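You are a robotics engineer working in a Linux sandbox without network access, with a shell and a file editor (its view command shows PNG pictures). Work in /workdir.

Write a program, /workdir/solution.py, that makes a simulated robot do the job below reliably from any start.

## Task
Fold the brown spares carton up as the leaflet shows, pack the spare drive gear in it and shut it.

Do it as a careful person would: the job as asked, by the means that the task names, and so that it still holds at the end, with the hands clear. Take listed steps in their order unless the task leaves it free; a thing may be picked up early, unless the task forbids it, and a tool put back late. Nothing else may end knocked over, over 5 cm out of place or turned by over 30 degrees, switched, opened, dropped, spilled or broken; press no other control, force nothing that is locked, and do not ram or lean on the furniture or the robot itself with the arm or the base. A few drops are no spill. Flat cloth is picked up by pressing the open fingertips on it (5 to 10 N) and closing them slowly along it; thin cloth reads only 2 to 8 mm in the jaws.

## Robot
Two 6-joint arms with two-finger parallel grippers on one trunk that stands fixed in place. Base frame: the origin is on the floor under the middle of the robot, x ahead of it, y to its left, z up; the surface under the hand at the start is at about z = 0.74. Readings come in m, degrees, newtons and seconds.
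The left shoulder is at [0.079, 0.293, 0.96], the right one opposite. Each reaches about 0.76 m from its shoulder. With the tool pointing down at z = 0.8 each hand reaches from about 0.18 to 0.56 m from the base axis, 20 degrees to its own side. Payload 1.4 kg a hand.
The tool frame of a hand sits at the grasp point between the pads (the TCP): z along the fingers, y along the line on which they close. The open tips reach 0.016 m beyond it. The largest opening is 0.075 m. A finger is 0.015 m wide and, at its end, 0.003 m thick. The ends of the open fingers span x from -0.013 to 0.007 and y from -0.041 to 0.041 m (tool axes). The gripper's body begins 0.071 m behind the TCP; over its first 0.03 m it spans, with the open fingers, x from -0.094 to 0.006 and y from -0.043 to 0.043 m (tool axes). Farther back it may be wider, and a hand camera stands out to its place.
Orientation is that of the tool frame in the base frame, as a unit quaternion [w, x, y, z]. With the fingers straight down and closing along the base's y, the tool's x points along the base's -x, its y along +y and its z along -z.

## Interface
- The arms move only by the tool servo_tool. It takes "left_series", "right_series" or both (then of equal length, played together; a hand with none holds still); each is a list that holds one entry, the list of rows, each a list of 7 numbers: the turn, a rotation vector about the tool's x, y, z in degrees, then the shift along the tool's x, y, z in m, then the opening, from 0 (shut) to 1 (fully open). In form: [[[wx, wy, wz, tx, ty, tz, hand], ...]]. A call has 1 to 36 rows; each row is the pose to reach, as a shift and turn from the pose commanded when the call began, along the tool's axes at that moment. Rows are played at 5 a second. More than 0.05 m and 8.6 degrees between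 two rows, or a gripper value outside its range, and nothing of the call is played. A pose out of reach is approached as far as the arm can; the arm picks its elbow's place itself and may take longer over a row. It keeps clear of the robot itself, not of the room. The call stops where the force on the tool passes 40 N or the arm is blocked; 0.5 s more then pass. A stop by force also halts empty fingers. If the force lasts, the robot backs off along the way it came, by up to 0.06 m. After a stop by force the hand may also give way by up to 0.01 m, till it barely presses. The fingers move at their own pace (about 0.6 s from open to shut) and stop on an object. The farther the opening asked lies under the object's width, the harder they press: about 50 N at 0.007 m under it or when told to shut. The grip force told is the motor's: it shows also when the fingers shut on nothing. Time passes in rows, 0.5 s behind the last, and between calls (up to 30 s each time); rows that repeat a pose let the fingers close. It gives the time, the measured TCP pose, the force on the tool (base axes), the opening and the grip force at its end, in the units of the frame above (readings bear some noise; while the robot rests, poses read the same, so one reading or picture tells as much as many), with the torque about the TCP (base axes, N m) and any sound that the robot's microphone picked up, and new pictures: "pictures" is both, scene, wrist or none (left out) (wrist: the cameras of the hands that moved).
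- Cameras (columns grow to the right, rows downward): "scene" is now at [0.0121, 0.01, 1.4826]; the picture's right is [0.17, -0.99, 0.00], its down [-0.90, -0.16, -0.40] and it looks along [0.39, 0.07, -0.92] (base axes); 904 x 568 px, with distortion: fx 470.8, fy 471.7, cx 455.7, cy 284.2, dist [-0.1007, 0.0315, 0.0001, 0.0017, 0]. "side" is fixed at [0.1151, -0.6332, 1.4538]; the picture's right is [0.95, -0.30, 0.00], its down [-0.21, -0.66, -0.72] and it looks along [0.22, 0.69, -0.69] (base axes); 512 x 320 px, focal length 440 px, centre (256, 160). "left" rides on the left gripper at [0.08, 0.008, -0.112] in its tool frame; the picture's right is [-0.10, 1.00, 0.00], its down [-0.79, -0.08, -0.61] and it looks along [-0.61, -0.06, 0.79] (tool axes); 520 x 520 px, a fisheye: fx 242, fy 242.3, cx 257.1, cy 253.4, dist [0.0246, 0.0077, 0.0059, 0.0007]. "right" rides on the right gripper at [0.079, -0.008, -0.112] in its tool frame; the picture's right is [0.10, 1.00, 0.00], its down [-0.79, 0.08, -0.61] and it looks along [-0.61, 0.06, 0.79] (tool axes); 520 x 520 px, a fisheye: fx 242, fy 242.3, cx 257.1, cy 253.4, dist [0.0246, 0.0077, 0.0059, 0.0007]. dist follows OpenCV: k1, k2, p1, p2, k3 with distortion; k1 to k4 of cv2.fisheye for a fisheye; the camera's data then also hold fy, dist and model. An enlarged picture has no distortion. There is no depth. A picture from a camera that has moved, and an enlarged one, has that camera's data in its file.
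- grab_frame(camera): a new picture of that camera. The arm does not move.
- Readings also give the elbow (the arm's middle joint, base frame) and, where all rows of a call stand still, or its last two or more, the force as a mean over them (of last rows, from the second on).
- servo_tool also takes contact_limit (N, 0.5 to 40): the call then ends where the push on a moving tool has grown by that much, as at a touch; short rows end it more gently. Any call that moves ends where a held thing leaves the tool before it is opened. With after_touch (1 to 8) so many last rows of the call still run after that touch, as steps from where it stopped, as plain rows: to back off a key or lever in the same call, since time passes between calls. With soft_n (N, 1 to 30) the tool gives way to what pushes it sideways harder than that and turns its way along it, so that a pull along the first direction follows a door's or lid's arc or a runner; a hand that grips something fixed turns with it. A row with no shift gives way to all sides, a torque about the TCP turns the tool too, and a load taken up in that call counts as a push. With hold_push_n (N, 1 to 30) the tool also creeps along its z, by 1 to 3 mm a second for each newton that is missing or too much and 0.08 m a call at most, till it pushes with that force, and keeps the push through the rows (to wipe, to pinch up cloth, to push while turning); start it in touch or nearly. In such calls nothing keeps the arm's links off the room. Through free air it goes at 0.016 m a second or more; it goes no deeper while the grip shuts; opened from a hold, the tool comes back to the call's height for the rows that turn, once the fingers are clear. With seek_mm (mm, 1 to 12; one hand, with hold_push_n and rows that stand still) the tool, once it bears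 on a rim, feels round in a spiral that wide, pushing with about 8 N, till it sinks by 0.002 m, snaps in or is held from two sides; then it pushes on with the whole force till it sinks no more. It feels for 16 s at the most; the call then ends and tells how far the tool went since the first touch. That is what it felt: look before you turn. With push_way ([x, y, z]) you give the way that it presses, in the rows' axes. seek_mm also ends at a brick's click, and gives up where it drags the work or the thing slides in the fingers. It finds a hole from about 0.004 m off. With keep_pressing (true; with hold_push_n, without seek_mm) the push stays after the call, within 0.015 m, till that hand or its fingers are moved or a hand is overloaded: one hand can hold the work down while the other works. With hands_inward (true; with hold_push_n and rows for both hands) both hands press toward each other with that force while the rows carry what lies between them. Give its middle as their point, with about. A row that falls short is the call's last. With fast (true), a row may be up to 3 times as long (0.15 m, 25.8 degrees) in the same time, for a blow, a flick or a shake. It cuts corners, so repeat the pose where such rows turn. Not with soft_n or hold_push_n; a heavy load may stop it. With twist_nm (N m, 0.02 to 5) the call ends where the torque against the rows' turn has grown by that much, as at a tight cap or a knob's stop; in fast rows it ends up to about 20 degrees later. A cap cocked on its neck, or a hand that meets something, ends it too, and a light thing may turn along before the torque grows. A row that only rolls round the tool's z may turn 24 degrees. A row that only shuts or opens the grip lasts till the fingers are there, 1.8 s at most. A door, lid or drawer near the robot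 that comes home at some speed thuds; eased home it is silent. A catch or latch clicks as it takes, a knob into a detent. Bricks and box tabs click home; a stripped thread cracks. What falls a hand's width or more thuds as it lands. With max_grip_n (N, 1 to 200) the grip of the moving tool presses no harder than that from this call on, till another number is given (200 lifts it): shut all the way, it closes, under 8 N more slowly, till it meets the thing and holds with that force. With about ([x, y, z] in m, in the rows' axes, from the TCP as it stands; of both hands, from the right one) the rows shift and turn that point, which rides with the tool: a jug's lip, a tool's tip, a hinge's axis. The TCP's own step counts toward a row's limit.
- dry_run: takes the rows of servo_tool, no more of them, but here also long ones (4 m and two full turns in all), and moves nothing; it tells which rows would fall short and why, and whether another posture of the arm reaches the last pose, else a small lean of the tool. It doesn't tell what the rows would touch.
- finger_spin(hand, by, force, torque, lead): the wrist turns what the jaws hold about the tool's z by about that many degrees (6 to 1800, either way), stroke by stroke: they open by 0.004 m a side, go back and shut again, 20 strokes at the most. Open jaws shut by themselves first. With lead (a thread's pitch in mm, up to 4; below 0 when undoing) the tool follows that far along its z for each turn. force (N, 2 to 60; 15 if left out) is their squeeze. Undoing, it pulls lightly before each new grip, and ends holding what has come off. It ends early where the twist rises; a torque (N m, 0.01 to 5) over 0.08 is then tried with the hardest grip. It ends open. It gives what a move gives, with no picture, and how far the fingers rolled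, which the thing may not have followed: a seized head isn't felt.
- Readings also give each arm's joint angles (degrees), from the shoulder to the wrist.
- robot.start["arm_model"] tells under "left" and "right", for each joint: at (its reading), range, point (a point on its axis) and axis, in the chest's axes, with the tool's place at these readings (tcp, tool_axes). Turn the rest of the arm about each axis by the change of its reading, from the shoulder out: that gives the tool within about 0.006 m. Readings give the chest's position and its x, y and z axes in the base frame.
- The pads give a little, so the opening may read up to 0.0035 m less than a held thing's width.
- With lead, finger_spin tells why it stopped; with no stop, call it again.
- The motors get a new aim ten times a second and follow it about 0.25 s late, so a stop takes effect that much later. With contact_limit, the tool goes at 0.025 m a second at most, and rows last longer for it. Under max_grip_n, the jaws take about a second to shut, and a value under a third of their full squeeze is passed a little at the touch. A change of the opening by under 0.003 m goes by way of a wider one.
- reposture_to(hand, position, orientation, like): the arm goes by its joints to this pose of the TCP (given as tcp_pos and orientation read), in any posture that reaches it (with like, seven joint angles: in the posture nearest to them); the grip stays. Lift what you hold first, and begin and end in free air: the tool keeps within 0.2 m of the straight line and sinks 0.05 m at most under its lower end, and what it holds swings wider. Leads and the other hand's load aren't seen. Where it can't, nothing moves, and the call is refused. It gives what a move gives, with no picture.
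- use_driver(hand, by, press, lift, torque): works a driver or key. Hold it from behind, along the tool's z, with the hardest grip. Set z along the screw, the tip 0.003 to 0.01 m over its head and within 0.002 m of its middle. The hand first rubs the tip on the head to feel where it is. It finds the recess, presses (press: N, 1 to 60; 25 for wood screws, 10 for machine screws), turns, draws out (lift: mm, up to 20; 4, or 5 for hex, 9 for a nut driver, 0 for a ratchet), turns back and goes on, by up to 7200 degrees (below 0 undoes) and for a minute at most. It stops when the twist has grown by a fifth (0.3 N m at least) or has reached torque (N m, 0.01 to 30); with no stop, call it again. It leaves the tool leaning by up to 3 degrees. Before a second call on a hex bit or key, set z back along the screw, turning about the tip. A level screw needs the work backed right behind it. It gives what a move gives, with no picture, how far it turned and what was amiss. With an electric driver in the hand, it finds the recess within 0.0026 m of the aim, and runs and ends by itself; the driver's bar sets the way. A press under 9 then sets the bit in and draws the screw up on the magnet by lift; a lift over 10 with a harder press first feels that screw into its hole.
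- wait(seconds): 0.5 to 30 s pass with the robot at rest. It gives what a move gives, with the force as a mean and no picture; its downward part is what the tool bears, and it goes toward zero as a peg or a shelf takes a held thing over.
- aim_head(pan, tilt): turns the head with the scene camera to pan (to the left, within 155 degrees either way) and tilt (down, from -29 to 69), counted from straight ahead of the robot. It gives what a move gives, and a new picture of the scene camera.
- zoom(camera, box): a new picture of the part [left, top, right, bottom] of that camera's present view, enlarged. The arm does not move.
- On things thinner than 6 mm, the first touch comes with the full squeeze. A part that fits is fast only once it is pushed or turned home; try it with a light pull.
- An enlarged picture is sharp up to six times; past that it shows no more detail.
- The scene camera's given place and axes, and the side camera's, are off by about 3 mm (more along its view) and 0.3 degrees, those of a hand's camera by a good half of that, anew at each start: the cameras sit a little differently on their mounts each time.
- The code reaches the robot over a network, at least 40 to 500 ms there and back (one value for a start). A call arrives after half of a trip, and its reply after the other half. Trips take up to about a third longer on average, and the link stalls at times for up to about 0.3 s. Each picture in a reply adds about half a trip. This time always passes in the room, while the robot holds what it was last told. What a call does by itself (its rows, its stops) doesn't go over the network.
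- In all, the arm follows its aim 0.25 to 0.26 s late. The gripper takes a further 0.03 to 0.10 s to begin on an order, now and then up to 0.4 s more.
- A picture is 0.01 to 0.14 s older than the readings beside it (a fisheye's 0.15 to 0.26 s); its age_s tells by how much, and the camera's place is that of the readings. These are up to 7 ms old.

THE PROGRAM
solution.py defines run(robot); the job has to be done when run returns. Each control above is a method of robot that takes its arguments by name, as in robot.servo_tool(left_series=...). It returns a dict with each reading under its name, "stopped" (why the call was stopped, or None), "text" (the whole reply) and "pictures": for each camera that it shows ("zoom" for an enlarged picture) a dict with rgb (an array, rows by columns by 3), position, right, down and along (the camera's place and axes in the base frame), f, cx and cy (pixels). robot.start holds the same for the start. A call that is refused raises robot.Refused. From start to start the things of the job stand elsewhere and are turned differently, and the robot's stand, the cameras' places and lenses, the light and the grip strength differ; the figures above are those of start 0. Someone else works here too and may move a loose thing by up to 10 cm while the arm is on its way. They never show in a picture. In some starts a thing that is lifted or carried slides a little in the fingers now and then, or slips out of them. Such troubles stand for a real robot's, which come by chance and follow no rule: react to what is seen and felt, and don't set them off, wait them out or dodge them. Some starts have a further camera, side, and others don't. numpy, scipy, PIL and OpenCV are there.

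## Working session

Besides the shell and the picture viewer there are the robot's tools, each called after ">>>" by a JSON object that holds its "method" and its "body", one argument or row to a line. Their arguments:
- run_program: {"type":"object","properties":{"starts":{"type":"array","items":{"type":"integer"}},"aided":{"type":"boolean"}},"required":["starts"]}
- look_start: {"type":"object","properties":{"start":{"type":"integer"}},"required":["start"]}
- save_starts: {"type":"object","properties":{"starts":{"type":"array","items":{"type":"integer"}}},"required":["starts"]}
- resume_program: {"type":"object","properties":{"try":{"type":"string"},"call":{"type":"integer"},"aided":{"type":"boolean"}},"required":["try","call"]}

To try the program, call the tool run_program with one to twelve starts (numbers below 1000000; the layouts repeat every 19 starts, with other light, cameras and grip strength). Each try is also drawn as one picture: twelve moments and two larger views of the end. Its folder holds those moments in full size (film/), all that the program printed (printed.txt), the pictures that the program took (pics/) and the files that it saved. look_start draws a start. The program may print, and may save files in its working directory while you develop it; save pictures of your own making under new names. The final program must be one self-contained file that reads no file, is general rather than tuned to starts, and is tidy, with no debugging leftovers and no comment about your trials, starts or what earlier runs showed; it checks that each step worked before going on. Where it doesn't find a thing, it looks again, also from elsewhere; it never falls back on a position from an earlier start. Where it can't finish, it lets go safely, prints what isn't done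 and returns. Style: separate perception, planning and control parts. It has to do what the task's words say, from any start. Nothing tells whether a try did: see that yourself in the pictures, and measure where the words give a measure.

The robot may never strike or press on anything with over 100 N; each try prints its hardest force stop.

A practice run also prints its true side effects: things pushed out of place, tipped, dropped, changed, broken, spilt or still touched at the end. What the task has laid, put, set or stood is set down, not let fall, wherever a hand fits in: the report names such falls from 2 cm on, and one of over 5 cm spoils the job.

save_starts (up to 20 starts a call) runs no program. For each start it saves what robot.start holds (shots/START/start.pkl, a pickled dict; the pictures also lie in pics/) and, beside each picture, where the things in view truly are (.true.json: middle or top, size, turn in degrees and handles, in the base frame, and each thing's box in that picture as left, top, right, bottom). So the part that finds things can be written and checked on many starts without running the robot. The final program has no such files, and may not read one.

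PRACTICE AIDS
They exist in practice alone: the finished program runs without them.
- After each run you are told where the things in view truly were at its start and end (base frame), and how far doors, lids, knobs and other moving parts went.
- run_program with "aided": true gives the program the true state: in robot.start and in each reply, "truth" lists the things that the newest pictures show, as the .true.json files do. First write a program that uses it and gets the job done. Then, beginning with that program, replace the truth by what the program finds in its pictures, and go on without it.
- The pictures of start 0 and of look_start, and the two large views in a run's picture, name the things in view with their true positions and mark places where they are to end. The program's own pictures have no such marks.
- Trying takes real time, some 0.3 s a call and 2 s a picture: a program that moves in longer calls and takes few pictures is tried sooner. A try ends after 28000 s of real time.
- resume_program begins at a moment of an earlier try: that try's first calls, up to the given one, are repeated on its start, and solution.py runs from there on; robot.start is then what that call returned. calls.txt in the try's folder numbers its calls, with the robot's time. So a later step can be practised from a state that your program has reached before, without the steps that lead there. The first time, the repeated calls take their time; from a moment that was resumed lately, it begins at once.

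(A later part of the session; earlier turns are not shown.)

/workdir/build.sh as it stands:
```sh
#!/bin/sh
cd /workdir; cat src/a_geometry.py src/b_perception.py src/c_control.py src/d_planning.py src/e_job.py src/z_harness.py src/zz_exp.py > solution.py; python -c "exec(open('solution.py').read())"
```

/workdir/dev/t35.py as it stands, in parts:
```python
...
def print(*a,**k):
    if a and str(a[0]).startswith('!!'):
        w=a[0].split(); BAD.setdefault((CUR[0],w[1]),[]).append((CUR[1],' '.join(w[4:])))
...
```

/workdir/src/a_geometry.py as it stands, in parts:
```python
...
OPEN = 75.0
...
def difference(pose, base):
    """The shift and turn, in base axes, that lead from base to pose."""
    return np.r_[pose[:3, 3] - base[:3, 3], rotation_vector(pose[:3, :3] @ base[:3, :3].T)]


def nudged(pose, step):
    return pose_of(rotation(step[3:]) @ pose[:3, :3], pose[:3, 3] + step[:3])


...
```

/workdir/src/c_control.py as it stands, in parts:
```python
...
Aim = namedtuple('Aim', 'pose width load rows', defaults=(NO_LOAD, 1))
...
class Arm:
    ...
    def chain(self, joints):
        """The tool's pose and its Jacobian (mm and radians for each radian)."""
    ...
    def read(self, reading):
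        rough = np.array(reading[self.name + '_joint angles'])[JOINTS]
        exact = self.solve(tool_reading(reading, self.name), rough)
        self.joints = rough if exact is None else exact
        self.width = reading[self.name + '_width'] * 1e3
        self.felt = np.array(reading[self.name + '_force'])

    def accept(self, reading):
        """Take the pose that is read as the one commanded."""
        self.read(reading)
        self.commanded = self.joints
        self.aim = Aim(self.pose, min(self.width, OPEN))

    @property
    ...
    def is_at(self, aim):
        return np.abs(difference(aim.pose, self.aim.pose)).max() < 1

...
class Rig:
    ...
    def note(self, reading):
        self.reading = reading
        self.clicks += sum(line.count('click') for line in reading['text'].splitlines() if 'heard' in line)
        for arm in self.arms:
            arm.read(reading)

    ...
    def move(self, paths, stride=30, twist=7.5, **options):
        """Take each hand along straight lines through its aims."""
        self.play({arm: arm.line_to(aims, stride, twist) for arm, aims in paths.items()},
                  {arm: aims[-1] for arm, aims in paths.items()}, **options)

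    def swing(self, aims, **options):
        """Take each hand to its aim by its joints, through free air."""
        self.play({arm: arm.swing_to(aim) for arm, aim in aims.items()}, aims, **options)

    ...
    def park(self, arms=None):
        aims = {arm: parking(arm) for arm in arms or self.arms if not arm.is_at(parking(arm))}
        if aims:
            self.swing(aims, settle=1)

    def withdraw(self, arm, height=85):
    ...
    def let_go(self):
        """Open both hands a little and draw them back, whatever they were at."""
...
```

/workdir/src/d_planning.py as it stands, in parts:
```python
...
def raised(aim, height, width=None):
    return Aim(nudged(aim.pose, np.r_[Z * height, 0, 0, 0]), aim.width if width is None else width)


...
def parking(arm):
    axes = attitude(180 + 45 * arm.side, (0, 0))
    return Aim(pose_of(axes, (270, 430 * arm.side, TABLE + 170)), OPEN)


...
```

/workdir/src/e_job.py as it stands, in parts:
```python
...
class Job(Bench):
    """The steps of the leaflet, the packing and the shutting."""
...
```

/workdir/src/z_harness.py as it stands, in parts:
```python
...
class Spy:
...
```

```bash
cd /workdir; sed -n 326,352p src/e_job.py; cat src/b_perception.py
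```

```text
        def least():
            return min(map(self.fold, ears.values()))

        self.repeat(fold_them, lambda: least() >= 76, [('side', -1), ('side', 1), *ears.values()], tries=4)
        require(least() > 60, 'an ear does not stay in')

    # ---------------------------------------------------------- front wall

    def roll_front_wall(self):
        """Raise the front wall, roll the inner wall over the ears and press its tabs into their slots."""
        rig, worker, holder = self.rig, self.front, self.back
        if self.fold('front wall') < 8:
            if self.fold('inner wall') < 8:
                self.bring_to(344, slack=12)
            self.break_crease('inner wall', worker, Hinge((10, -123.4, CARD / 2), -Y), 52, 0, 1)
        roll = Roll(self.site)
        path = roll.from_sprung() if self.is_rolled else roll.from_flat({name: self.fold(name) for name in FRONT_CREASES})
        rig.swing({worker: raised(path[0], 70)})
        self.hold(holder, (16, 20), attitude(31, (3, 37)), (0, -1.5, -20))
        rig.move({worker: path[:1]}, max_grip_n=45)
        rig.move({worker: path[1:]})
        say('stood', tipinfo(self.site, worker))
        rest, self.is_rolled = roll.down(45 if self.is_rolled else 70), True
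        try:
            rig.work(worker, rest)
            require(5 < worker.width < 14, 'the inner wall has not come down')
            rig.withdraw(holder)
# ================================================================ perception

def sampled(image, pixels):
    pixels = np.asarray(pixels, 'f')
    return cv2.remap(image, pixels[..., 0], pixels[..., 1], cv2.INTER_LINEAR)


def typical(image, mask, otherwise, percentile=50):
    return np.percentile(image[mask], percentile) if mask.sum() > 500 else otherwise


def camera_pose(picture):
    axes = np.array([picture['right'], picture['down'], picture['along']]).T
    return pose_of(Rotation.from_matrix(axes).as_matrix(), np.multiply(picture['position'], 1e3))


class View:
    """A picture with its lens, the camera's pose and the point that pose is corrected about."""

    def __init__(self, picture, pose, pivot, doubt):
        self.pose, self.pivot, self.doubt = pose, pivot, np.repeat(doubt, 3).astype(float)
        self.focal = np.array([picture['f'], picture.get('fy', picture['f'])])
        self.middle = np.array([picture['cx'], picture['cy']]) - .5
        self.lens = picture.get('dist')
        rgb = picture['rgb'].astype('f') + 4
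        self.red = np.ascontiguousarray(rgb[..., 0])
        soft = cv2.GaussianBlur(rgb, (0, 0), .6)
        self.light = np.ascontiguousarray(soft[..., 0])
        warmth = np.log(soft[..., 0] / soft[..., 2])
        warm = (warmth > .25) & (self.light > 70)
        card_warmth, self.card_light = typical(warmth, warm, .45), typical(self.light, warm, 170.0)
        lit = self.light > .32 * self.card_light
        beside = (cv2.dilate(warm.astype('u1'), np.ones((31, 31))) > 0) & lit & (warmth < card_warmth - .35)
        table_warmth = typical(warmth, beside, card_warmth - .7, 35)
        brown = (warmth - table_warmth) / (card_warmth - table_warmth)
        self.card = ((brown > .65) & (self.light > .25 * self.card_light)).astype('f')
        self.table = ((brown < .31) & lit).astype('f')
        shade = np.log(self.light)
        self.rough = cv2.GaussianBlur(np.abs(shade - cv2.GaussianBlur(shade, (0, 0), 2.5)), (0, 0), 1.5)

    def project(self, points):
        local = (points - self.pose[:3, 3]) @ self.pose[:3, :3]
        across, ahead, k = local[..., :2], local[..., 2:], self.lens
        if k is not None and len(k) == 4:
            radius = np.linalg.norm(across, axis=-1, keepdims=True) + 1e-9
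            angle = np.arctan2(radius, ahead)
            flat = across / radius * angle * np.polyval([*k[::-1], 1], angle ** 2)
        else:
            flat = across / np.maximum(ahead, 1)
            if k is not None:
                square = np.minimum((flat ** 2).sum(-1, keepdims=True), 3)
                skew = np.array([k[3], k[2]])
                flat = flat * (np.polyval([k[4], k[1], k[0], 1], square)
                               + 2 * (flat @ skew)[..., None]) + square * skew
        return flat * self.focal + self.middle

    def correct(self, step):
        self.pose = turn_about(self.pivot, step[3:], step[:3]) @ self.pose
        self.pivot = self.pivot + step[:3]


def first_hits(poses, eye, targets, skip):
    """How far along the way from the eye to each target (1 is there) card is first met."""
    nearest = np.full(len(targets), np.inf)
    for name, pose in poses.items():
        back = np.linalg.inv(pose)
        start, end = carried(back, eye), carried(back, targets)
        for face in (0, CARD):
            share = (face - start[2]) / (end[:, 2] - start[2] + 1e-9)
            hit = within(PANELS[name].outline, start + (end - start) * share[:, None])
            nearest = np.where(hit & (share > 0) & ~skip[name], np.minimum(nearest, share), nearest)
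    return nearest


def clears_chest(eye, points):
    """Whether the line of sight to each point passes the front of the robot's chest."""
    ahead, height = CHEST_EDGE
    share = np.clip((eye[2] - height) / np.maximum(eye[2] - points[:, 2], 1), 0, 1)
    return eye[0] + share * (points[:, 0] - eye[0]) > ahead


Edges = namedtuple('Edges', 'owner points pixels normals slope band on_card')


def visible_edges(carton, view, names=tuple(PANELS)):
    """The carton's cut edges that this view should show, and how each appears in it."""
    poses, eye = carton.panel_poses(), view.pose[:3, 3]
    owner, points, outward, depth = [], [], [], []
    for name in names:
        pose, (edge, normals) = poses[name], CUT_EDGES[name]
        facing = unit(eye - carried(pose, edge)) @ pose[:3, 2]
        front = facing[:, None] > 0
        keep = np.abs(facing) > .12
        owner += [list(PANELS).index(name)] * keep.sum()
        points.append(carried(pose, edge + front * Z * CARD)[keep])
        outward.append(normals[keep] @ pose[:3, :3].T)
        depth.append((np.where(front, -CARD, CARD) * pose[:3, 2])[keep])
    owner = np.array(owner, int)
    points, outward, depth = (np.concatenate(part) for part in (points, outward, depth))
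    pixels = view.project(points)
    along = view.project(points + np.cross(outward, depth) / CARD) - pixels
    normals = unit(along[:, ::-1] * (1, -1) + 1e-9)
    slope = np.stack([((view.project(points + axis) - pixels) * normals).sum(1)
                      for axis in (X, Y, Z)], 1)
    sign = np.sign((slope * outward).sum(1))[:, None]
    normals, slope = normals * sign, slope * sign
    band = np.maximum((slope * depth).sum(1), 0)
    own = {name: owner == i for i, name in enumerate(PANELS)}
    beside = points + depth * (band[:, None] > 0) + 4 * slope / (slope ** 2).sum(1)[:, None]
    distance = np.linalg.norm(points - eye, axis=1)
    behind = (first_hits(poses, eye, beside, own) - 1) * distance
    keep = (first_hits(poses, eye, points - outward, own) > 1 - 1 / distance) & (behind > 8)
    keep &= (np.isinf(behind) | (band > 1)) & clears_chest(eye, points)
    keep &= ((pixels > 8) & (pixels < np.array(view.red.shape[::-1]) - 8)).all(1)
    return Edges(*(part[keep] for part in
                   (owner, points, pixels, normals, slope, band, np.isfinite(behind))))


def edge_strength(view, edges, offsets):
    """How much each edge, moved outward by these pixels, looks like card ending there."""
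    def at(image, extra):
        moved = (offsets + np.reshape(extra, (-1, 1)))[..., None]
        return sampled(image, edges.pixels[:, None] + edges.normals[:, None] * moved)

    inside = (at(view.card, -1.5) + at(view.card, -3)) / 2
    beyond = np.where(edges.on_card[:, None], at(view.card, edges.band + 3),
                      (at(view.table, edges.band + 2.5) + at(view.table, edges.band + 4)) / 2)
    drop = (at(view.red, -1) - at(view.red, 1)) / (at(view.light, -2.5) + 20)
    return np.where(np.minimum(inside, beyond) > .7, drop, 0)


def edge_offsets(view, edges, reach):
    """How many pixels outward each edge truly lies, and whether it was found."""
    offsets = np.arange(-reach, reach + .1, .5)
    strength = edge_strength(view, edges, offsets)
    best = (strength * np.exp(-.35 * (offsets / reach) ** 2)).argmax(1)
    row, inner = np.arange(len(best)), np.clip(best, 1, len(offsets) - 2)
    before, peak, after = (strength[row, inner + i] for i in (-1, 0, 1))
    fine = np.clip((before - after) / np.minimum(before - 2 * peak + after, -1e-6), -1, 1) / 4
    return offsets[inner] + fine * (before * after > 0), (peak > .08) & (best == inner)


Fit = namedtuple('Fit', 'found expected information')


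def fit_carton(carton, views, place_doubt, fold_doubts=None, reach=12):
    """Move the carton, the named creases and the cameras, within their doubts, onto the edges seen."""
    fold_doubts = fold_doubts or {}
    first_view = 3 + len(fold_doubts)
    doubt = np.r_[place_doubt, list(fold_doubts.values()), np.ravel([v.doubt for v in views])] + 1e-4
    moved = np.zeros(len(doubt))
    moves_with = {name: np.array([name in lineage(other) for other in PANELS]) for name in fold_doubts}
    for reach in [reach] + [r for r in (30, 20, 12, 8, 5) if r <= reach] + [3, 3]:
        poses, rows, errors, seen = carton.panel_poses(), [], [], []
        for i, view in enumerate(views):
            edges = visible_edges(carton, view)
            if len(edges.owner) == 0:
                continue
            offsets, found = edge_offsets(view, edges, reach)

            def by_turn(point):
                return np.radians(np.cross(edges.points - point, edges.slope))

            block = np.zeros((len(offsets), len(doubt)))
            block[:, :2], block[:, 2] = edges.slope[:, :2], by_turn(carton.pose[:3, 3])[:, 2]
            for j, name in enumerate(fold_doubts):
                point, axis = carton.crease(name)
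                block[:, 3 + j] = (by_turn(carried(poses[name], point)) @ (poses[name][:3, :3] @ axis)
                                   * moves_with[name][edges.owner])
            block[:, first_view + 6 * i:][:, :6] = -np.c_[edges.slope, by_turn(view.pivot)]
            rows.append(block[found])
            errors.append(offsets[found])
            seen.append(np.c_[edges.owner, found])
        if not rows:
            return Fit(dict.fromkeys(PANELS, 0), dict.fromkeys(PANELS, 0), np.diag(0 * doubt))
        rows, errors, seen = np.concatenate(rows), np.concatenate(errors), np.concatenate(seen)
        step = np.zeros(len(doubt))
        for scale in [reach] + [reach / 4] * 5:
            weight = 1 / (1 + ((errors - rows @ step) / scale) ** 2) / max(1, reach / 5) ** 2
            information = (rows.T * weight) @ rows
            step = np.linalg.solve(information + np.diag(doubt ** -2),
                                   (rows.T * weight) @ errors - moved / doubt ** 2)
        moved += step
        carton.place += step[:3]
        for j, name in enumerate(fold_doubts):
            carton.folds[name] += step[3 + j]
        for i, view in enumerate(views):
            view.correct(step[first_view + 6 * i:][:6])
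    matched = seen[seen[:, 1] > 0, 0][np.abs(errors - rows @ step) < 1.5]
    return Fit({name: int((matched == i).sum()) for i, name in enumerate(PANELS)},
               {name: int((seen[:, 0] == i).sum()) for i, name in enumerate(PANELS)}, information)


def table_grid(step, height=0.0, x=(100, 760), y=(-660, 560)):
    xs, ys = np.meshgrid(np.arange(*x, step), np.arange(*y, step))
    return np.stack([xs, ys, 0 * xs + TABLE + height], -1)


def silhouette(carton, to_pixels, shape):
    mask = np.zeros(shape, 'f')
    for name, pose in carton.panel_poses().items():
        corners = np.concatenate([np.insert(PANELS[name].outline, 2, face, 1) for face in (0, CARD)])
        hull = cv2.convexHull(np.round(to_pixels(carried(pose, corners))).astype(np.int32))
        cv2.fillConvexPoly(mask, hull, 1)
    return mask


def search_place(carton, view, yaws, step=4.0):
    """Put the carton, folded as it is, where it best covers the card seen; the share that it covers."""
    grid = table_grid(step, CARD)
    pixels, eye, half = view.project(grid), view.pose[:3, 3], int(310 / step)
    card, table = (np.pad(sampled(mask, pixels), half) for mask in (view.card, view.table))

    def shadow(points):
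        fall = (points - eye) * (TABLE + CARD - eye[2]) / (points[:, 2:] - eye[2])
        return ((eye + fall)[:, :2] - carton.place[:2]) / step + half

    best = (-np.inf, None, 0)
    for yaw in yaws:
        shape = silhouette(Carton((*carton.place[:2], yaw), carton.folds), shadow, (2 * half + 1,) * 2)
        rim = cv2.dilate(shape, np.ones((9, 9))) - shape
        score = cv2.matchTemplate(card - table, shape - rim, cv2.TM_CCORR)
        row, column = np.unravel_index(score.argmax(), score.shape)
        if score[row, column] > best[0]:
            covered = (card[row:, column:][:len(shape), :len(shape)] * shape).sum() / shape.sum()
            best = (score[row, column], (*grid[row, column, :2], yaw), covered)
    carton.place = np.array(best[1])
    return best[2]


def find_carton(carton, view, yaws):
    """The carton, folded as it is, wherever this view shows it; None if it does not."""
    found = carton.copy()
    if search_place(found, view, yaws) < .35:
        return None
    fit_carton(found, [view], (20, 20, 5), reach=8)
    return found


def misfit(carton, view):
    """The area (mm2) over which the carton covers bare table, or card near it lies uncovered."""
    card, table = view.card[::2, ::2], view.table[::2, ::2]
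    shape = silhouette(carton, lambda points: view.project(points) / 2, card.shape)
    scale = 2 * np.linalg.norm(carton.pose[:3, 3] - view.pose[:3, 3]) / view.focal[0]
    return (shape * table + (1 - shape) * card).sum() * scale ** 2


def flutes(carton, view, names):
    """For points on the cut edges that face the camera, how clearly (-1 to 1) corrugation shows there."""
    poses, eye, marks = carton.panel_poses(), view.pose[:3, 3], [np.zeros(0)]
    for name in names:
        points, normals = CUT_EDGES[name]
        points = carried(poses[name], points + Z * CARD / 2)
        points = points[(unit(eye - points) * (normals @ poses[name][:3, :3].T)).sum(1) > .8]
        own = {other: np.full(len(points), other == name) for other in PANELS}
        points = points[first_hits(poses, eye, points, own) > .995]
        if len(points):
            marks.append(np.clip(sampled(view.rough, view.project(points)[None])[0] / .05 - 1, -1, 1))
    return np.concatenate(marks)


def evidence(carton, view, names=tuple(PANELS), reach=2):
    """How well the picture bears these panels out, and the share of their edges that it shows."""
    edges = visible_edges(carton, view, names)
    found = np.zeros(0, bool)
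    if len(edges.owner):
        found = edge_strength(view, edges, np.arange(-reach, reach + .1)).max(1) > .08
    return (found.sum() - (~found).sum() / 2 + 1.5 * flutes(carton, view, names).sum() - misfit(carton, view) / 60,
            found.sum() / max(len(found), 1))


def search_fold(carton, view, name):
    """Set a crease to the angle at which the panels on it show best."""
    names = [other for other in PANELS if name in lineage(other)]
    angles, scores = np.arange(-20 if name == 'flap' else -10, 101, 4.0), []
    for angle in angles:
        carton.folds[name] = angle
        scores.append(evidence(carton, view, names, 5)[0])
    carton.folds[name] = angles[np.argmax(scores)]


Match = namedtuple('Match', 'score share carton')


def track_carton(carton, view, loose):
    """The carton as this view shows it, with the evidence for it.

    The loose creases are sought both near where they are expected and over all their angles.
    """
    def fitted(guess):
        fit_carton(guess, [view], (8, 8, 3), dict.fromkeys(loose, 10), reach=20)
        return Match(*evidence(guess, view), guess)

    best = fitted(carton.copy())
    for guess in (best.carton.copy(), Carton(best.carton.place, carton.folds)):
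        before = dict(guess.folds)
        for name in loose:
            search_fold(guess, view, name)
        if all(abs(guess.folds[name] - before[name]) < 7 for name in loose):
            break
        searched = fitted(guess)
        if searched.score > best.score + 3:
            best = searched
    return best


FINGERTIPS = np.array([(5.4, -39.2, 15.5), (5.4, 39.2, 15.5)])


def camera_shift(view, green):
    """How far a hand's camera sits from its drawn place, by where it sees the open fingertips.

    The view has the camera's drawn pose in the tool's axes; green is the brightest
    that each pixel has been, so that only the fingers are dark in it.
    """
    fine = np.arange(-10, 10, .25)
    pixels = view.project(FINGERTIPS)
    for pixel in pixels:
        patch = sampled(green, pixel + np.stack(np.meshgrid(fine, fine), -1))
        finger, ground = np.percentile(patch[-8:], 15), np.median(patch[:16])
        dark = patch < (finger + ground) / 2
        top = np.argmax(dark.sum(1) >= 6)
        if ground < 1.3 * finger or not 8 < top < 68:
            return np.zeros(3)
        pixel += fine[np.nonzero(dark[top:top + 8])[1]].mean(), fine[top]
    return least_squares(lambda shift: (view.project(FINGERTIPS - shift) - pixels).ravel(), np.zeros(3)).x


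def ring_mean(image, inner, outer):
    span = np.arange(-np.ceil(outer), np.ceil(outer) + 1)
    radius = np.hypot(*np.meshgrid(span, span))
    kernel = np.clip(outer + .5 - radius, 0, 1) * np.clip(radius - inner + .5 + (inner == 0), 0, 1)
    return cv2.filter2D(image, -1, (kernel / kernel.sum()).astype('f'))


def search_gear(view, x, y, floor=0.0, step=1.5):
    """Where in these bounds the gear stands: a dark bore in a light hub, on a disc with a dark rim."""
    def shade(points):
        return np.log(sampled(view.light, view.project(points)) + 8)

    grid = table_grid(step, floor + GEAR_HEIGHT, x, y)
    top = shade(grid)
    contrast = ring_mean(top, 9 / step, 12.5 / step) - ring_mean(top, 0, 6.5 / step)
    peaks = (contrast == cv2.dilate(contrast, np.ones((9, 9)))) & (contrast > .35)
    if not peaks.any():
        return None
    middles = grid[peaks]
    around = np.c_[np.transpose(cos_sin(np.arange(0, 360, 7.5))), np.zeros(48)]

    def sectors(radii, depth=0):
        rings = [shade(middles[:, None] + around * radius - Z * depth) for radius in radii]
        return np.mean(rings, 0).reshape(-1, 12, 4).mean(2)

    bore, hub = sectors((0, 2, 4)).mean(1), sectors((10, 11.5))
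    disc, rim = sectors((20, 22.5), 25), sectors((28, 30), 29)
    score = np.minimum(np.minimum(hub.min(1), np.percentile(disc, 20, 1)) - bore - .2,
                       2 * np.percentile(disc - rim, 30, 1))
    return middles[score.argmax(), :2] if score.max() > .15 else None
```

```bash
cd /workdir; cp -r src src_052; cat dev/t40.py; cat dev/t41.py; cat dev/t28.py | head -60
```

```text
import pickle,sys,glob,numpy as np
exec(open('/workdir/dev/sim.py').read())
job=fake_job([340,0,180]); A={'left':job.rig.left,'right':job.rig.right}
for f in sorted(glob.glob('/workdir/runs/052*/log.pkl')):
  L=pickle.load(open(f,'rb'))
  for n,a in A.items():
    pk=a.joints_for(parking(a))
    D=np.array([np.r_[(e[4]@np.radians(e[2]-e[3]))[:3],np.degrees(np.linalg.norm((e[4]@np.radians(e[2]-e[3]))[3:]))] for e in L if e[0]==n and e[1] and np.abs(e[2]-pk).max()<8])
    print(f[14:26],n,len(D),'mean',D.mean(0),'max',np.abs(D).max(0),'sd',D.std(0))
exec(open('/workdir/dev/sim.py').read())
rng=np.random.default_rng(int(sys.argv[1])); xw,lw=float(sys.argv[2]),float(sys.argv[3])
place=[344,0,180]
job=fake_job(place); site=job.site; W,H=job.front,job.back
cs=[folded(place,LS=a,RS=a,LFE=88,RFE=88,LBE=b,RBE=b) for a,b in ((81,87),(87,87),(81,80))]
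roll=Roll(site); P=roll.from_flat({'front wall':0,'wall top':0,'inner wall':18})[10:]+roll.down(70)+roll.from_sprung()[-5:]
def shifted(a):
    tip=carried(a.pose,Z*TIP); T=turn_about(tip,site.pose[:3,1]*lw,site.pose[:3,0]*(xw-10))
    return a._replace(pose=T@a.pose)
P=[shifted(a) for a in P]; J=[W.joints_for(a) for a in P]
print('worker margin',min(W.margin(j) for j in J),'near',min(W.nearest(j,a.width) for j,a in zip(J,P)))
SW=np.concatenate([spheres(W,j,a.width) for j,a in zip(J,P)]); SW[:,3]+=EXTRA[SW[:,4].astype(int)]
names=[('back ear',1),('back ear',-1),('side',1),('side',-1),('front ear',1),('front ear',-1)]
def ev(v):
    g=[];m=[];near=[]
    for f in (0,20):
        ha=site.aim((v[0],v[1],3),attitude(v[2],v[3:5]),0,None,(0,0,-f)); j=H.joints_for(ha)
        if H.margin(j)<0: return -99,
        S=spheres(H,j,0); S[:,3]+=EXTRA[S[:,4].astype(int)]
        g.append((np.linalg.norm(SW[:,None,:3]-S[None,:,:3],axis=2)-SW[:,3:4]-S[None,:,3]).min()); m.append(min(H.margin(j),j[2]-30)); near.append(H.nearest(j,0))
        if not f: a0=ha
    c=min(worst(card_gap(c,a0,8,names))[0] for c in cs)
    return min(c*1.5,g[1]-3,g[0]+5,min(m),min(near)-172,(52-v[1]),(66-abs(v[0])))-.08*np.hypot(*v[3:5]),c,np.round(g),round(min(m)),round(min(near))
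lo=np.array([-55,0,-50,-25,0]); hi=np.array([55,42,190,40,42])
R=[]
for i in range(350):
    v=rng.uniform(lo,hi); R.append((ev(v),v))
R.sort(key=lambda r:-r[0][0])
for e,v in R[:4]:
    for i in range(150):
        w=np.clip(v+rng.normal(size=5)*[4,3,7,3,3]*(1 if i<90 else .4),lo,hi); f=ev(w)
        if f[0]>e[0]: e,v=f,w
    print(xw,lw,np.round(v),round(e[0],1),*e[1:])
print('old',ev(np.array([15,20,40,3,35.])),ev(np.array([16,20,31,3,37.])))
exec(open('/workdir/dev/sim.py').read())
def tipinfo(*a): pass
def gear_truth(): pass
def seen_folds(*a): pass
VERB=len(sys.argv)>1
Rig.look_closely=Rig.hand_view=Rig.wait=Rig.look=Rig.scene_view=lambda *a:None
G=[np.array([391,116.])]
Job.find_gear=lambda s:(s.rig.park(),G[0])[1]; search_gear=lambda *a,**k:G[0]; free_spot=lambda v:np.array([490,310.])
Job.is_gear_inside=lambda s:True; Job.has_moved=lambda s:False
def _obs(self,loose=(),states=({},)):
    self.rig.park([self.back] if self.holding_tray else None); self.carton.folds.update(states[-1] if FIRST[0] or len(states)<2 else states[0]); FIRST[0]|=len(states)>1
Job.observe=_obs; FIRST=[False]
_mg=Job.move_gear
def mg(s,spot,goal,floor): _mg(s,spot,goal,floor); G[0]=goal
Job.move_gear=mg
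def say(*a):
    if a[0]=='TROUBLE': print(*a)
def pl(self,rows,aims,**kw):
    fplay(self,rows,aims,**kw)
    f=[f.name for f in traceback.extract_stack()]
    for a in rows:
        if aims[a].width==0: a.width=29 if 'move_gear' in f else 2.5 if 'clamp' in f else 9
        if 'pinch' in f and 'max_grip_n' in kw: a.width=aims[a].width+8
    if 'press_tabs' in f and 'hold' in f: self.clicks+=1
Rig.play=pl
for yaw in (178,2):
  G[0]=np.array([391,116.]); job=JOB[0]=fake_job([300,0,yaw]); job.clear_gear()
  for name,step in job.steps()[2:]:
    print(yaw,name); step()
```

```bash
cd /workdir; python - <<'E'
import re
p='src/c_control.py'; s=open(p).read()
s=s.replace('''        self.read(reading)
        self.commanded = self.joints
        self.aim = Aim(self.pose, min(self.width, OPEN))
''','''        self.read(reading)
        self.commanded, self.is_adrift = self.joints, True
        self.aim = Aim(self.pose, min(self.width, OPEN))
''')
s=s.replace('''        """Take the pose that is read as the one commanded."""''','''        """Take the pose that is read as the one commanded, which it is only roughly."""''')
s=s.replace('''        aims = {arm: parking(arm) for arm in arms or self.arms if not arm.is_at(parking(arm))}
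        if aims:
            self.swing(aims, settle=1)
''','''        arms = arms or self.arms
        aims = {arm: parking(arm) for arm in arms if not arm.is_at(parking(arm))}
        if aims:
            self.swing(aims, settle=1)
        for arm in arms:
            if arm.is_adrift:
                self.anchor(arm)

    def anchor(self, arm):
        """Command a hand's pose outright, so that the rows that count from it are true again."""
        pose = arm.chain(arm.commanded)[0]
        turn = Rotation.from_matrix(pose[:3, :3]).as_quat()
        with suppress(self.robot.Refused):
            self.note(self.robot.reposture_to(
                hand=arm.name, position=(pose[:3, 3] / 1e3).tolist(), orientation=np.roll(turn, 1).tolist(),
                like=np.insert(arm.commanded, 2, 0).tolist()))
            arm.is_adrift = False
''')
open(p,'w').write(s)
E
cat > src/zz_exp.py <<'E'
LAST=99
def run(robot):
    global SPY
    SPY=Spy(robot); job=Job(SPY); JOB[0]=job; rig=job.rig
    def show(t):
        print(t,round(SPY.last['clock'],1),*[difference(a.chain(a.joints)[0],a.chain(a.commanded)[0]) for a in rig.arms],rig.left.width)
    def wiggle():
        for d in ((40,0,0),(-20,30,0),(0,0,-50),(0,0,50)):
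            rig.move({a:[Aim(nudged(parking(a).pose,np.r_[d,0,0,0]),OPEN),parking(a)] for a in rig.arms},settle=2); show(f'  wiggle{d}')
    rig.swing({a:parking(a) for a in rig.arms},settle=1); show('parked'); wiggle()
    rig.park(); show('anchored'); print(SPY.last['text'][:900]); wiggle()
    for i in range(2):
        try: rig.move({rig.left:[raised(rig.left.aim,-185,0)]},stride=15)
        except Trouble as t: print(t,SPY.last['stopped'])
        show('stopped'); rig.let_go()
        rig.swing({a:parking(a) for a in rig.arms},settle=1); show('parked'); wiggle()
        rig.park(); show('anchored'); wiggle()
E
./build.sh
```

```text
(no output)
```

>>> {"method": "run_program", "body": {
  "starts": [0],
  "aided": true
}}

```text
start 0: the program ran to its end; ended at 70 s after 39 calls; force stops 2, the hardest at 49 N; side effects: none; picture: runs/053_start0/film.png
truly, at the start (base frame, m): brown spares carton middle [0.26, -0.002, 0.741], turned -152.0 degrees; spare drive gear middle [0.468, 0.241, 0.759], turned 99.0 degrees; brown spares carton inside top [0.261, -0.004, 0.743], turned -152.0 degrees; brown spares carton left front ear middle [0.31, 0.124, 0.741], turned to -0.0 degrees (shut 90.0, open 0.0); brown spares carton back wall middle [0.302, -0.081, 0.741], turned to -0.0 degrees (shut 90.0, open 0.0); brown spares carton left side middle [0.352, 0.047, 0.741], turned to -0.0 degrees (shut 90.0, open 0.0); brown spares carton right back ear middle [0.21, -0.129, 0.741], turned to 0.0 degrees (shut 90.0, open 0.0); brown spares carton right side middle [0.168, -0.052, 0.741], turned to -0.0 degrees (shut 90.0, open 0.0); brown spares carton lid middle [0.342, -0.155, 0.741], turned to -0.0 degrees (shut 90.0, open 0.0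); brown spares carton wall top middle [0.203, 0.104, 0.741], turned to -0.0 degrees (shut 90.0, open 0.0); brown spares carton inner wall middle [0.189, 0.13, 0.741], turned to -0.0 degrees (shut 90.0, open 0.0); brown spares carton front wall middle [0.218, 0.076, 0.741], turned to -0.0 degrees (shut 90.0, open 0.0); brown spares carton right lid wing middle [0.263, -0.201, 0.741], turned to 0.0 degrees (shut 90.0, open 0.0); brown spares carton left back ear middle [0.393, -0.03, 0.741], turned to 0.0 degrees (shut 90.0, open 0.0); brown spares carton left lid wing middle [0.425, -0.114, 0.741], turned to 0.0 degrees (shut 90.0, open 0.0); brown spares carton right front ear middle [0.127, 0.026, 0.741], turned to -0.0 degrees (shut 90.0, open 0.0)
truly, at the end (base frame, m): brown spares carton middle [0.26, -0.002, 0.741], turned -152.0 degrees; spare drive gear middle [0.468, 0.241, 0.759], turned 99.0 degrees; brown spares carton inside top [0.261, -0.004, 0.743], turned -152.0 degrees; brown spares carton right lid wing middle [0.263, -0.201, 0.741], turned to 0.0 degrees (shut 90.0, open 0.0); brown spares carton lid flap middle [0.38, -0.225, 0.741], turned to -0.0 degrees (shut 90.0, open 0.0); brown spares carton lid middle [0.342, -0.155, 0.741], turned to -0.0 degrees (shut 90.0, open 0.0); brown spares carton right back ear middle [0.21, -0.129, 0.741], turned to 0.0 degrees (shut 90.0, open 0.0); brown spares carton left front ear middle [0.31, 0.124, 0.741], turned to -0.0 degrees (shut 90.0, open 0.0); brown spares carton inner wall middle [0.189, 0.13, 0.741], turned to -0.0 degrees (shut 90.0, open 0.0); brown spares carton wall top middle [0.203, 0.104, 0.741], turned to -0.0 degrees (shut 90.0, open 0.0); brown spares carton back wall middle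 [0.302, -0.081, 0.741], turned to -0.0 degrees (shut 90.0, open 0.0); brown spares carton left lid wing middle [0.425, -0.114, 0.741], turned to 0.0 degrees (shut 90.0, open 0.0); brown spares carton front wall middle [0.218, 0.076, 0.741], turned to -0.0 degrees (shut 90.0, open 0.0); notepad middle [0.635, -0.52, 0.744], turned -86.0 degrees; brown spares carton right side middle [0.168, -0.052, 0.741], turned to -0.0 degrees (shut 90.0, open 0.0); brown spares carton left side middle [0.352, 0.047, 0.741], turned to -0.0 degrees (shut 90.0, open 0.0)
truly, parts that move: brown spares carton left front ear turns from 90 (shut) to 0 (open) degrees: -0 at the start, -0 to -0 on the way, -0 at the end; brown spares carton back wall turns from 90 (shut) to 0 (open) degrees: -0 at the start, -0 to -0 on the way, -0 at the end; brown spares carton left side turns from 90 (shut) to 0 (open) degrees: -0 at the start, -0 to -0 on the way, -0 at the end; brown spares carton right back ear turns from 90 (shut) to 0 (open) degrees: 0 at the start, 0 to 0 on the way, 0 at the end; brown spares carton right side turns from 90 (shut) to 0 (open) degrees: -0 at the start, -0 to -0 on the way, -0 at the end; brown spares carton lid turns from 90 (shut) to 0 (open) degrees: -0 at the start, -0 to -0 on the way, -0 at the end; brown spares carton wall top turns from 90 (shut) to 0 (open) degrees: -0 at the start, -0 to -0 on the way, -0 at the end; brown spares carton inner wall turns from 90 (shut) to 0 (open) degrees: -0 at the start, -0 to -0 on the way, -0 at the end
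2  0.1] 75.0
  wiggle(0, 0, -50) 17.2 [ 0.8 -0.3 -0.3  0.2  0.2  0. ] [-0.1 -0.5 -1.2  0.   0.   0.1] 75.0
  wiggle(0, 0, 50) 19.1 [0.4 0.1 0.6 0.3 0.1 0.2] [-0.8  0.   1.4 -0.  -0.1  0.2] 75.0
a move was cut short stopped in row 13 (left hand): the force on the tool passed its limit at 49 N (the readings are from after the stop); the commanded pose is now the measured one
stopped 22.5 [0. 0. 0. 0. 0. 0.] [0. 0. 0. 0. 0. 0.] 0.0
parked 28.1 [ 0.1 -0.7 -0.7  0.  -0.1 -0.1] [ 0.  -0.   0.5 -0.2 -0.2  0.2] 75.0
  wiggle(40, 0, 0) 29.9 [ 0.4 -0.4  0.5 -0.  -0.   0. ] [-0.4  0.6 -0.6  0.1  0.2  0.1] 75.0
  wiggle(-20, 30, 0) 31.8 [ 0.7 -0.2  0.1 -0.   0.1 -0.4] [ 0.5 -0.3 -0.3 -0.2 -0.2 -0. ] 75.0
  wiggle(0, 0, -50) 33.6 [ 0.4  0.1 -0.7  0.1 -0.2 -0.3] [ 0.5  0.8 -1.7 -0.1  0.   0.2] 75.0
  wiggle(0, 0, 50) 35.5 [-0.6 -0.5  0.3  0.1 -0.2 -0.3] [-0.5  0.6  0.2 -0.1  0.   0.1] 75.0
anchored 37.1 [ 0.4 -0.3  0.5  0.1 -0.2 -0.3] [-0.5  0.6  0.2 -0.1  0.   0.1] 75.0
  wiggle(40, 0, 0) 39.0 [ 0.4 -0.6 -0.5 -0.   0.   0. ] [-0.5  1.1  0.6  0.1  0.3 -0. ] 75.0
  wiggle(-20, 30, 0) 40.8 [-0.5 -0.2  0.  -0.   0.  -0.2] [ 0.3  0.2 -0.5 -0.2 -0.2  0.1] 75.0
  wiggle(0, 0, -50) 42.7 [-0.6  0.3 -0.4  0.  -0.1 -0.1] [ 0.3 -0.1 -0.2 -0.1  0.   0.1] 75.0
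  wiggle(0, 0, 50) 44.5 [-0.1  0.3  0.6 -0.1 -0.1 -0.2] [-1.1 -0.   0.2 -0.1  0.   0.1] 75.0
a move was cut short stopped in row 13 (left hand): the force on the tool passed its limit at 44 N (the readings are from after the stop); the commanded pose is now the measured one
stopped 47.9 [0. 0. 0. 0. 0. 0.] [0. 0. 0. 0. 0. 0.] 0.0
parked 53.4 [ 0.4 -0.8 -1.7 -0.  -0.3 -0.1] [-0.2 -0.6  0.5 -0.  -0.1  0.2] 75.0
  wiggle(40, 0, 0) 55.2 [ 0.5  0.2 -1.2 -0.  -0.3  0. ] [-0.9 -0.1  0.1  0.1  0.2  0.1] 75.0
  wiggle(-20, 30, 0) 57.1 [-0.   0.4 -1.2 -0.  -0.3 -0.4] [ 0.8 -0.1  0.  -0.2 -0.2 -0. ] 75.0
  wiggle(0, 0, -50) 58.9 [ 0.2  0.7 -2.1 -0.  -0.3 -0.2] [-0.2  0.9 -0.9 -0.1  0.   0.1] 75.0
  wiggle(0, 0, 50) 60.8 [-0.2  0.2  0.3  0.  -0.4 -0.3] [ 0.3  0.1  0.7 -0.1 -0.1  0.1] 75.0
anchored 62.5 [-0.2  0.1  0.3  0.  -0.4 -0.3] [ 0.3  0.1  0.7 -0.1 -0.1  0.1] 75.0
  wiggle(40, 0, 0) 64.3 [ 0.7 -1.  -0.2 -0.2  0.2  0.4] [-0.8  0.4 -0.2  0.1  0.2  0.1] 75.0
  wiggle(-20, 30, 0) 66.2 [ 0.3 -0.4 -0.4 -0.2  0.2  0. ] [ 0.2 -0.2  0.  -0.2 -0.2  0.1] 75.0
  wiggle(0, 0, -50) 68.0 [ 0.2  0.5 -1.  -0.3  0.   0.3] [-0.2  0.8 -1.  -0.1  0.   0.2] 75.0
  wiggle(0, 0, 50) 69.9 [-0.2  0.3  0.6 -0.1 -0.   0.2] [-0.1 -0.   0.4 -0.1  0.   0.2] 75.0
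```

```bash
cd /workdir; head -30 runs/053_start0/printed.txt; grep -h NOTE runs/052*/trace.txt | sed 's/^ *NOTE [0-9]* //' | sed 's/[0-9.]\+/N/g' | sort | uniq -c | sort -rn | cut -c1-420
```

```text
parked 2.6 [-0.1 -0.   0.1  0.1  0.4  0.3] [-0.6 -1.  -0.2 -0.4  0.   0.1] 75.0
  wiggle(40, 0, 0) 4.5 [ 0.2 -0.8 -0.2  0.1  0.3  0.4] [-1.2  0.3 -0.3  0.1  0.2  0.1] 75.0
  wiggle(-20, 30, 0) 6.3 [-0.8 -0.1 -0.5  0.1  0.4  0. ] [ 0.7 -0.4  0.2 -0.2 -0.2  0.1] 75.0
  wiggle(0, 0, -50) 8.2 [ 0.6  0.5 -0.9  0.2  0.2  0.2] [-0.2 -0.2 -0.8 -0.1  0.   0.1] 75.0
  wiggle(0, 0, 50) 10.0 [-0.1 -0.9  0.9  0.2  0.2  0. ] [ 0.1 -1.   0.6 -0.  -0.1  0.1] 75.0
anchored 11.7 [-0.3 -0.1  0.4  0.2  0.2  0.2] [-0.1 -0.5  0.5 -0.  -0.1  0.2] 75.0
clock: 11.7
left_tcp_pos: [0.2697, 0.4299, 0.9104]
left_orientation: [-0.001, -0.384, 0.923, 0.002]
left_force: [-0.2, 0.6, 0.8]
left_ft_torque: [0.0, 0.01, 0.01]
left_width: 0.075
left_grasp_force: 0.1
left_joint angles: [-33.6, 6.1, 0.0, 114.2, 59.8, 90.3, 11.6]
left_elbow: [0.1002, 0.327, 1.223]
right_tcp_pos: [0.2699, -0.4305, 0.9105]
right_orientation: [0.001, 0.381, 0.925, 0.0]
right_force: [2.3, 0.0, 0.7]
right_ft_torque: [0.0, 0.06, -0.01]
right_width: 0.075
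right_grasp_force: 0.1
right_joint angles: [-33.8, 6.1, 0.0, 114.2, 59.7, 90.1, 11.0]
right_elbow: [0.0999, -0.3271, 1.2231]
chest position: [-0.0, 0.0, 0.9599]
chest axes: [[1.0, 0.0, 0.0], [0.0, 1.0, 0.0], [0.0, 0.0, 1.0]]
head pan, tilt: [9.8, 66.4]
  wiggle(40, 0, 0) 13.6 [-0.6  0.  -0.3  0.1  0.3  0.4] [ 0.2 -0.   0.   0.1  0.2  0.1] 75.0
  wiggle(-20, 30, 0) 15.4 [-0.7  0.4 -0.6  0.1  0.4  0. ] [-0.1 -0.4 -0.7 -0.2 -0.2  0.1] 75.0
  wiggle(0, 0, -50) 17.2 [ 0.8 -0.3 -0.3  0.2  0.2  0. ] [-0.1 -0.5 -1.2  0.   0.   0.1] 75.0
  wiggle(0, 0, 50) 19.1 [0.4 0.1 0.6 0.3 0.1 0.2] [-0.8  0.   1.4 -0.  -0.1  0.2] 75.0
     22 stopped in row N (left hand): the force on the tool passed its limit at N N (the readings are from after the stop); the commanded pose is now the measured one ['stopped in row N (left hand): the force on the tool passed its limit at N N (the readings are from after the stop); the commanded pose is now the measured one']
     18 stopped in row N (right hand): the force on the tool passed its limit at N N (the readings are from after the stop); the commanded pose is now the measured one ['stopped in row N (right hand): the force on the tool passed its limit at N N (the readings are from after the stop); the commanded pose is now the measured one']
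      5 None ["left hand out of reach, approached as far as the arm can: row N (row N: the arm would meet the robot's body; short by N m and N degrees)"]
      2 stopped in row N (left hand): the held thing left the tool; the commanded pose is now the measured one ['stopped in row N (left hand): the held thing left the tool; the commanded pose is now the measured one']
      2 stopped in row N (left hand): the force on the tool passed its limit at N N (the readings are from after the stop); the commanded pose is now the measured one ["left hand out of reach, approached as far as the arm can: row N (row N: the arm would meet the robot's body; short by N m and N degrees)", 'stopped in row N (left hand): the force on the tool passed its limit at N N (the readings are from after the st
      2 None ["right hand out of reach, approached as far as the arm can: row N (row N: the arm would meet the robot's body; short by N m and N degrees)"]
      1 stopped in row N (right hand): the force on the tool passed its limit at N N (the readings are from after the stop); the commanded pose is now the measured one ["right hand out of reach, approached as far as the arm can: row N (row N: the arm would meet the robot's body; short by N m and N degrees)", 'stopped in row N (right hand): the force on the tool passed its limit at N N (the readings are from after the
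```

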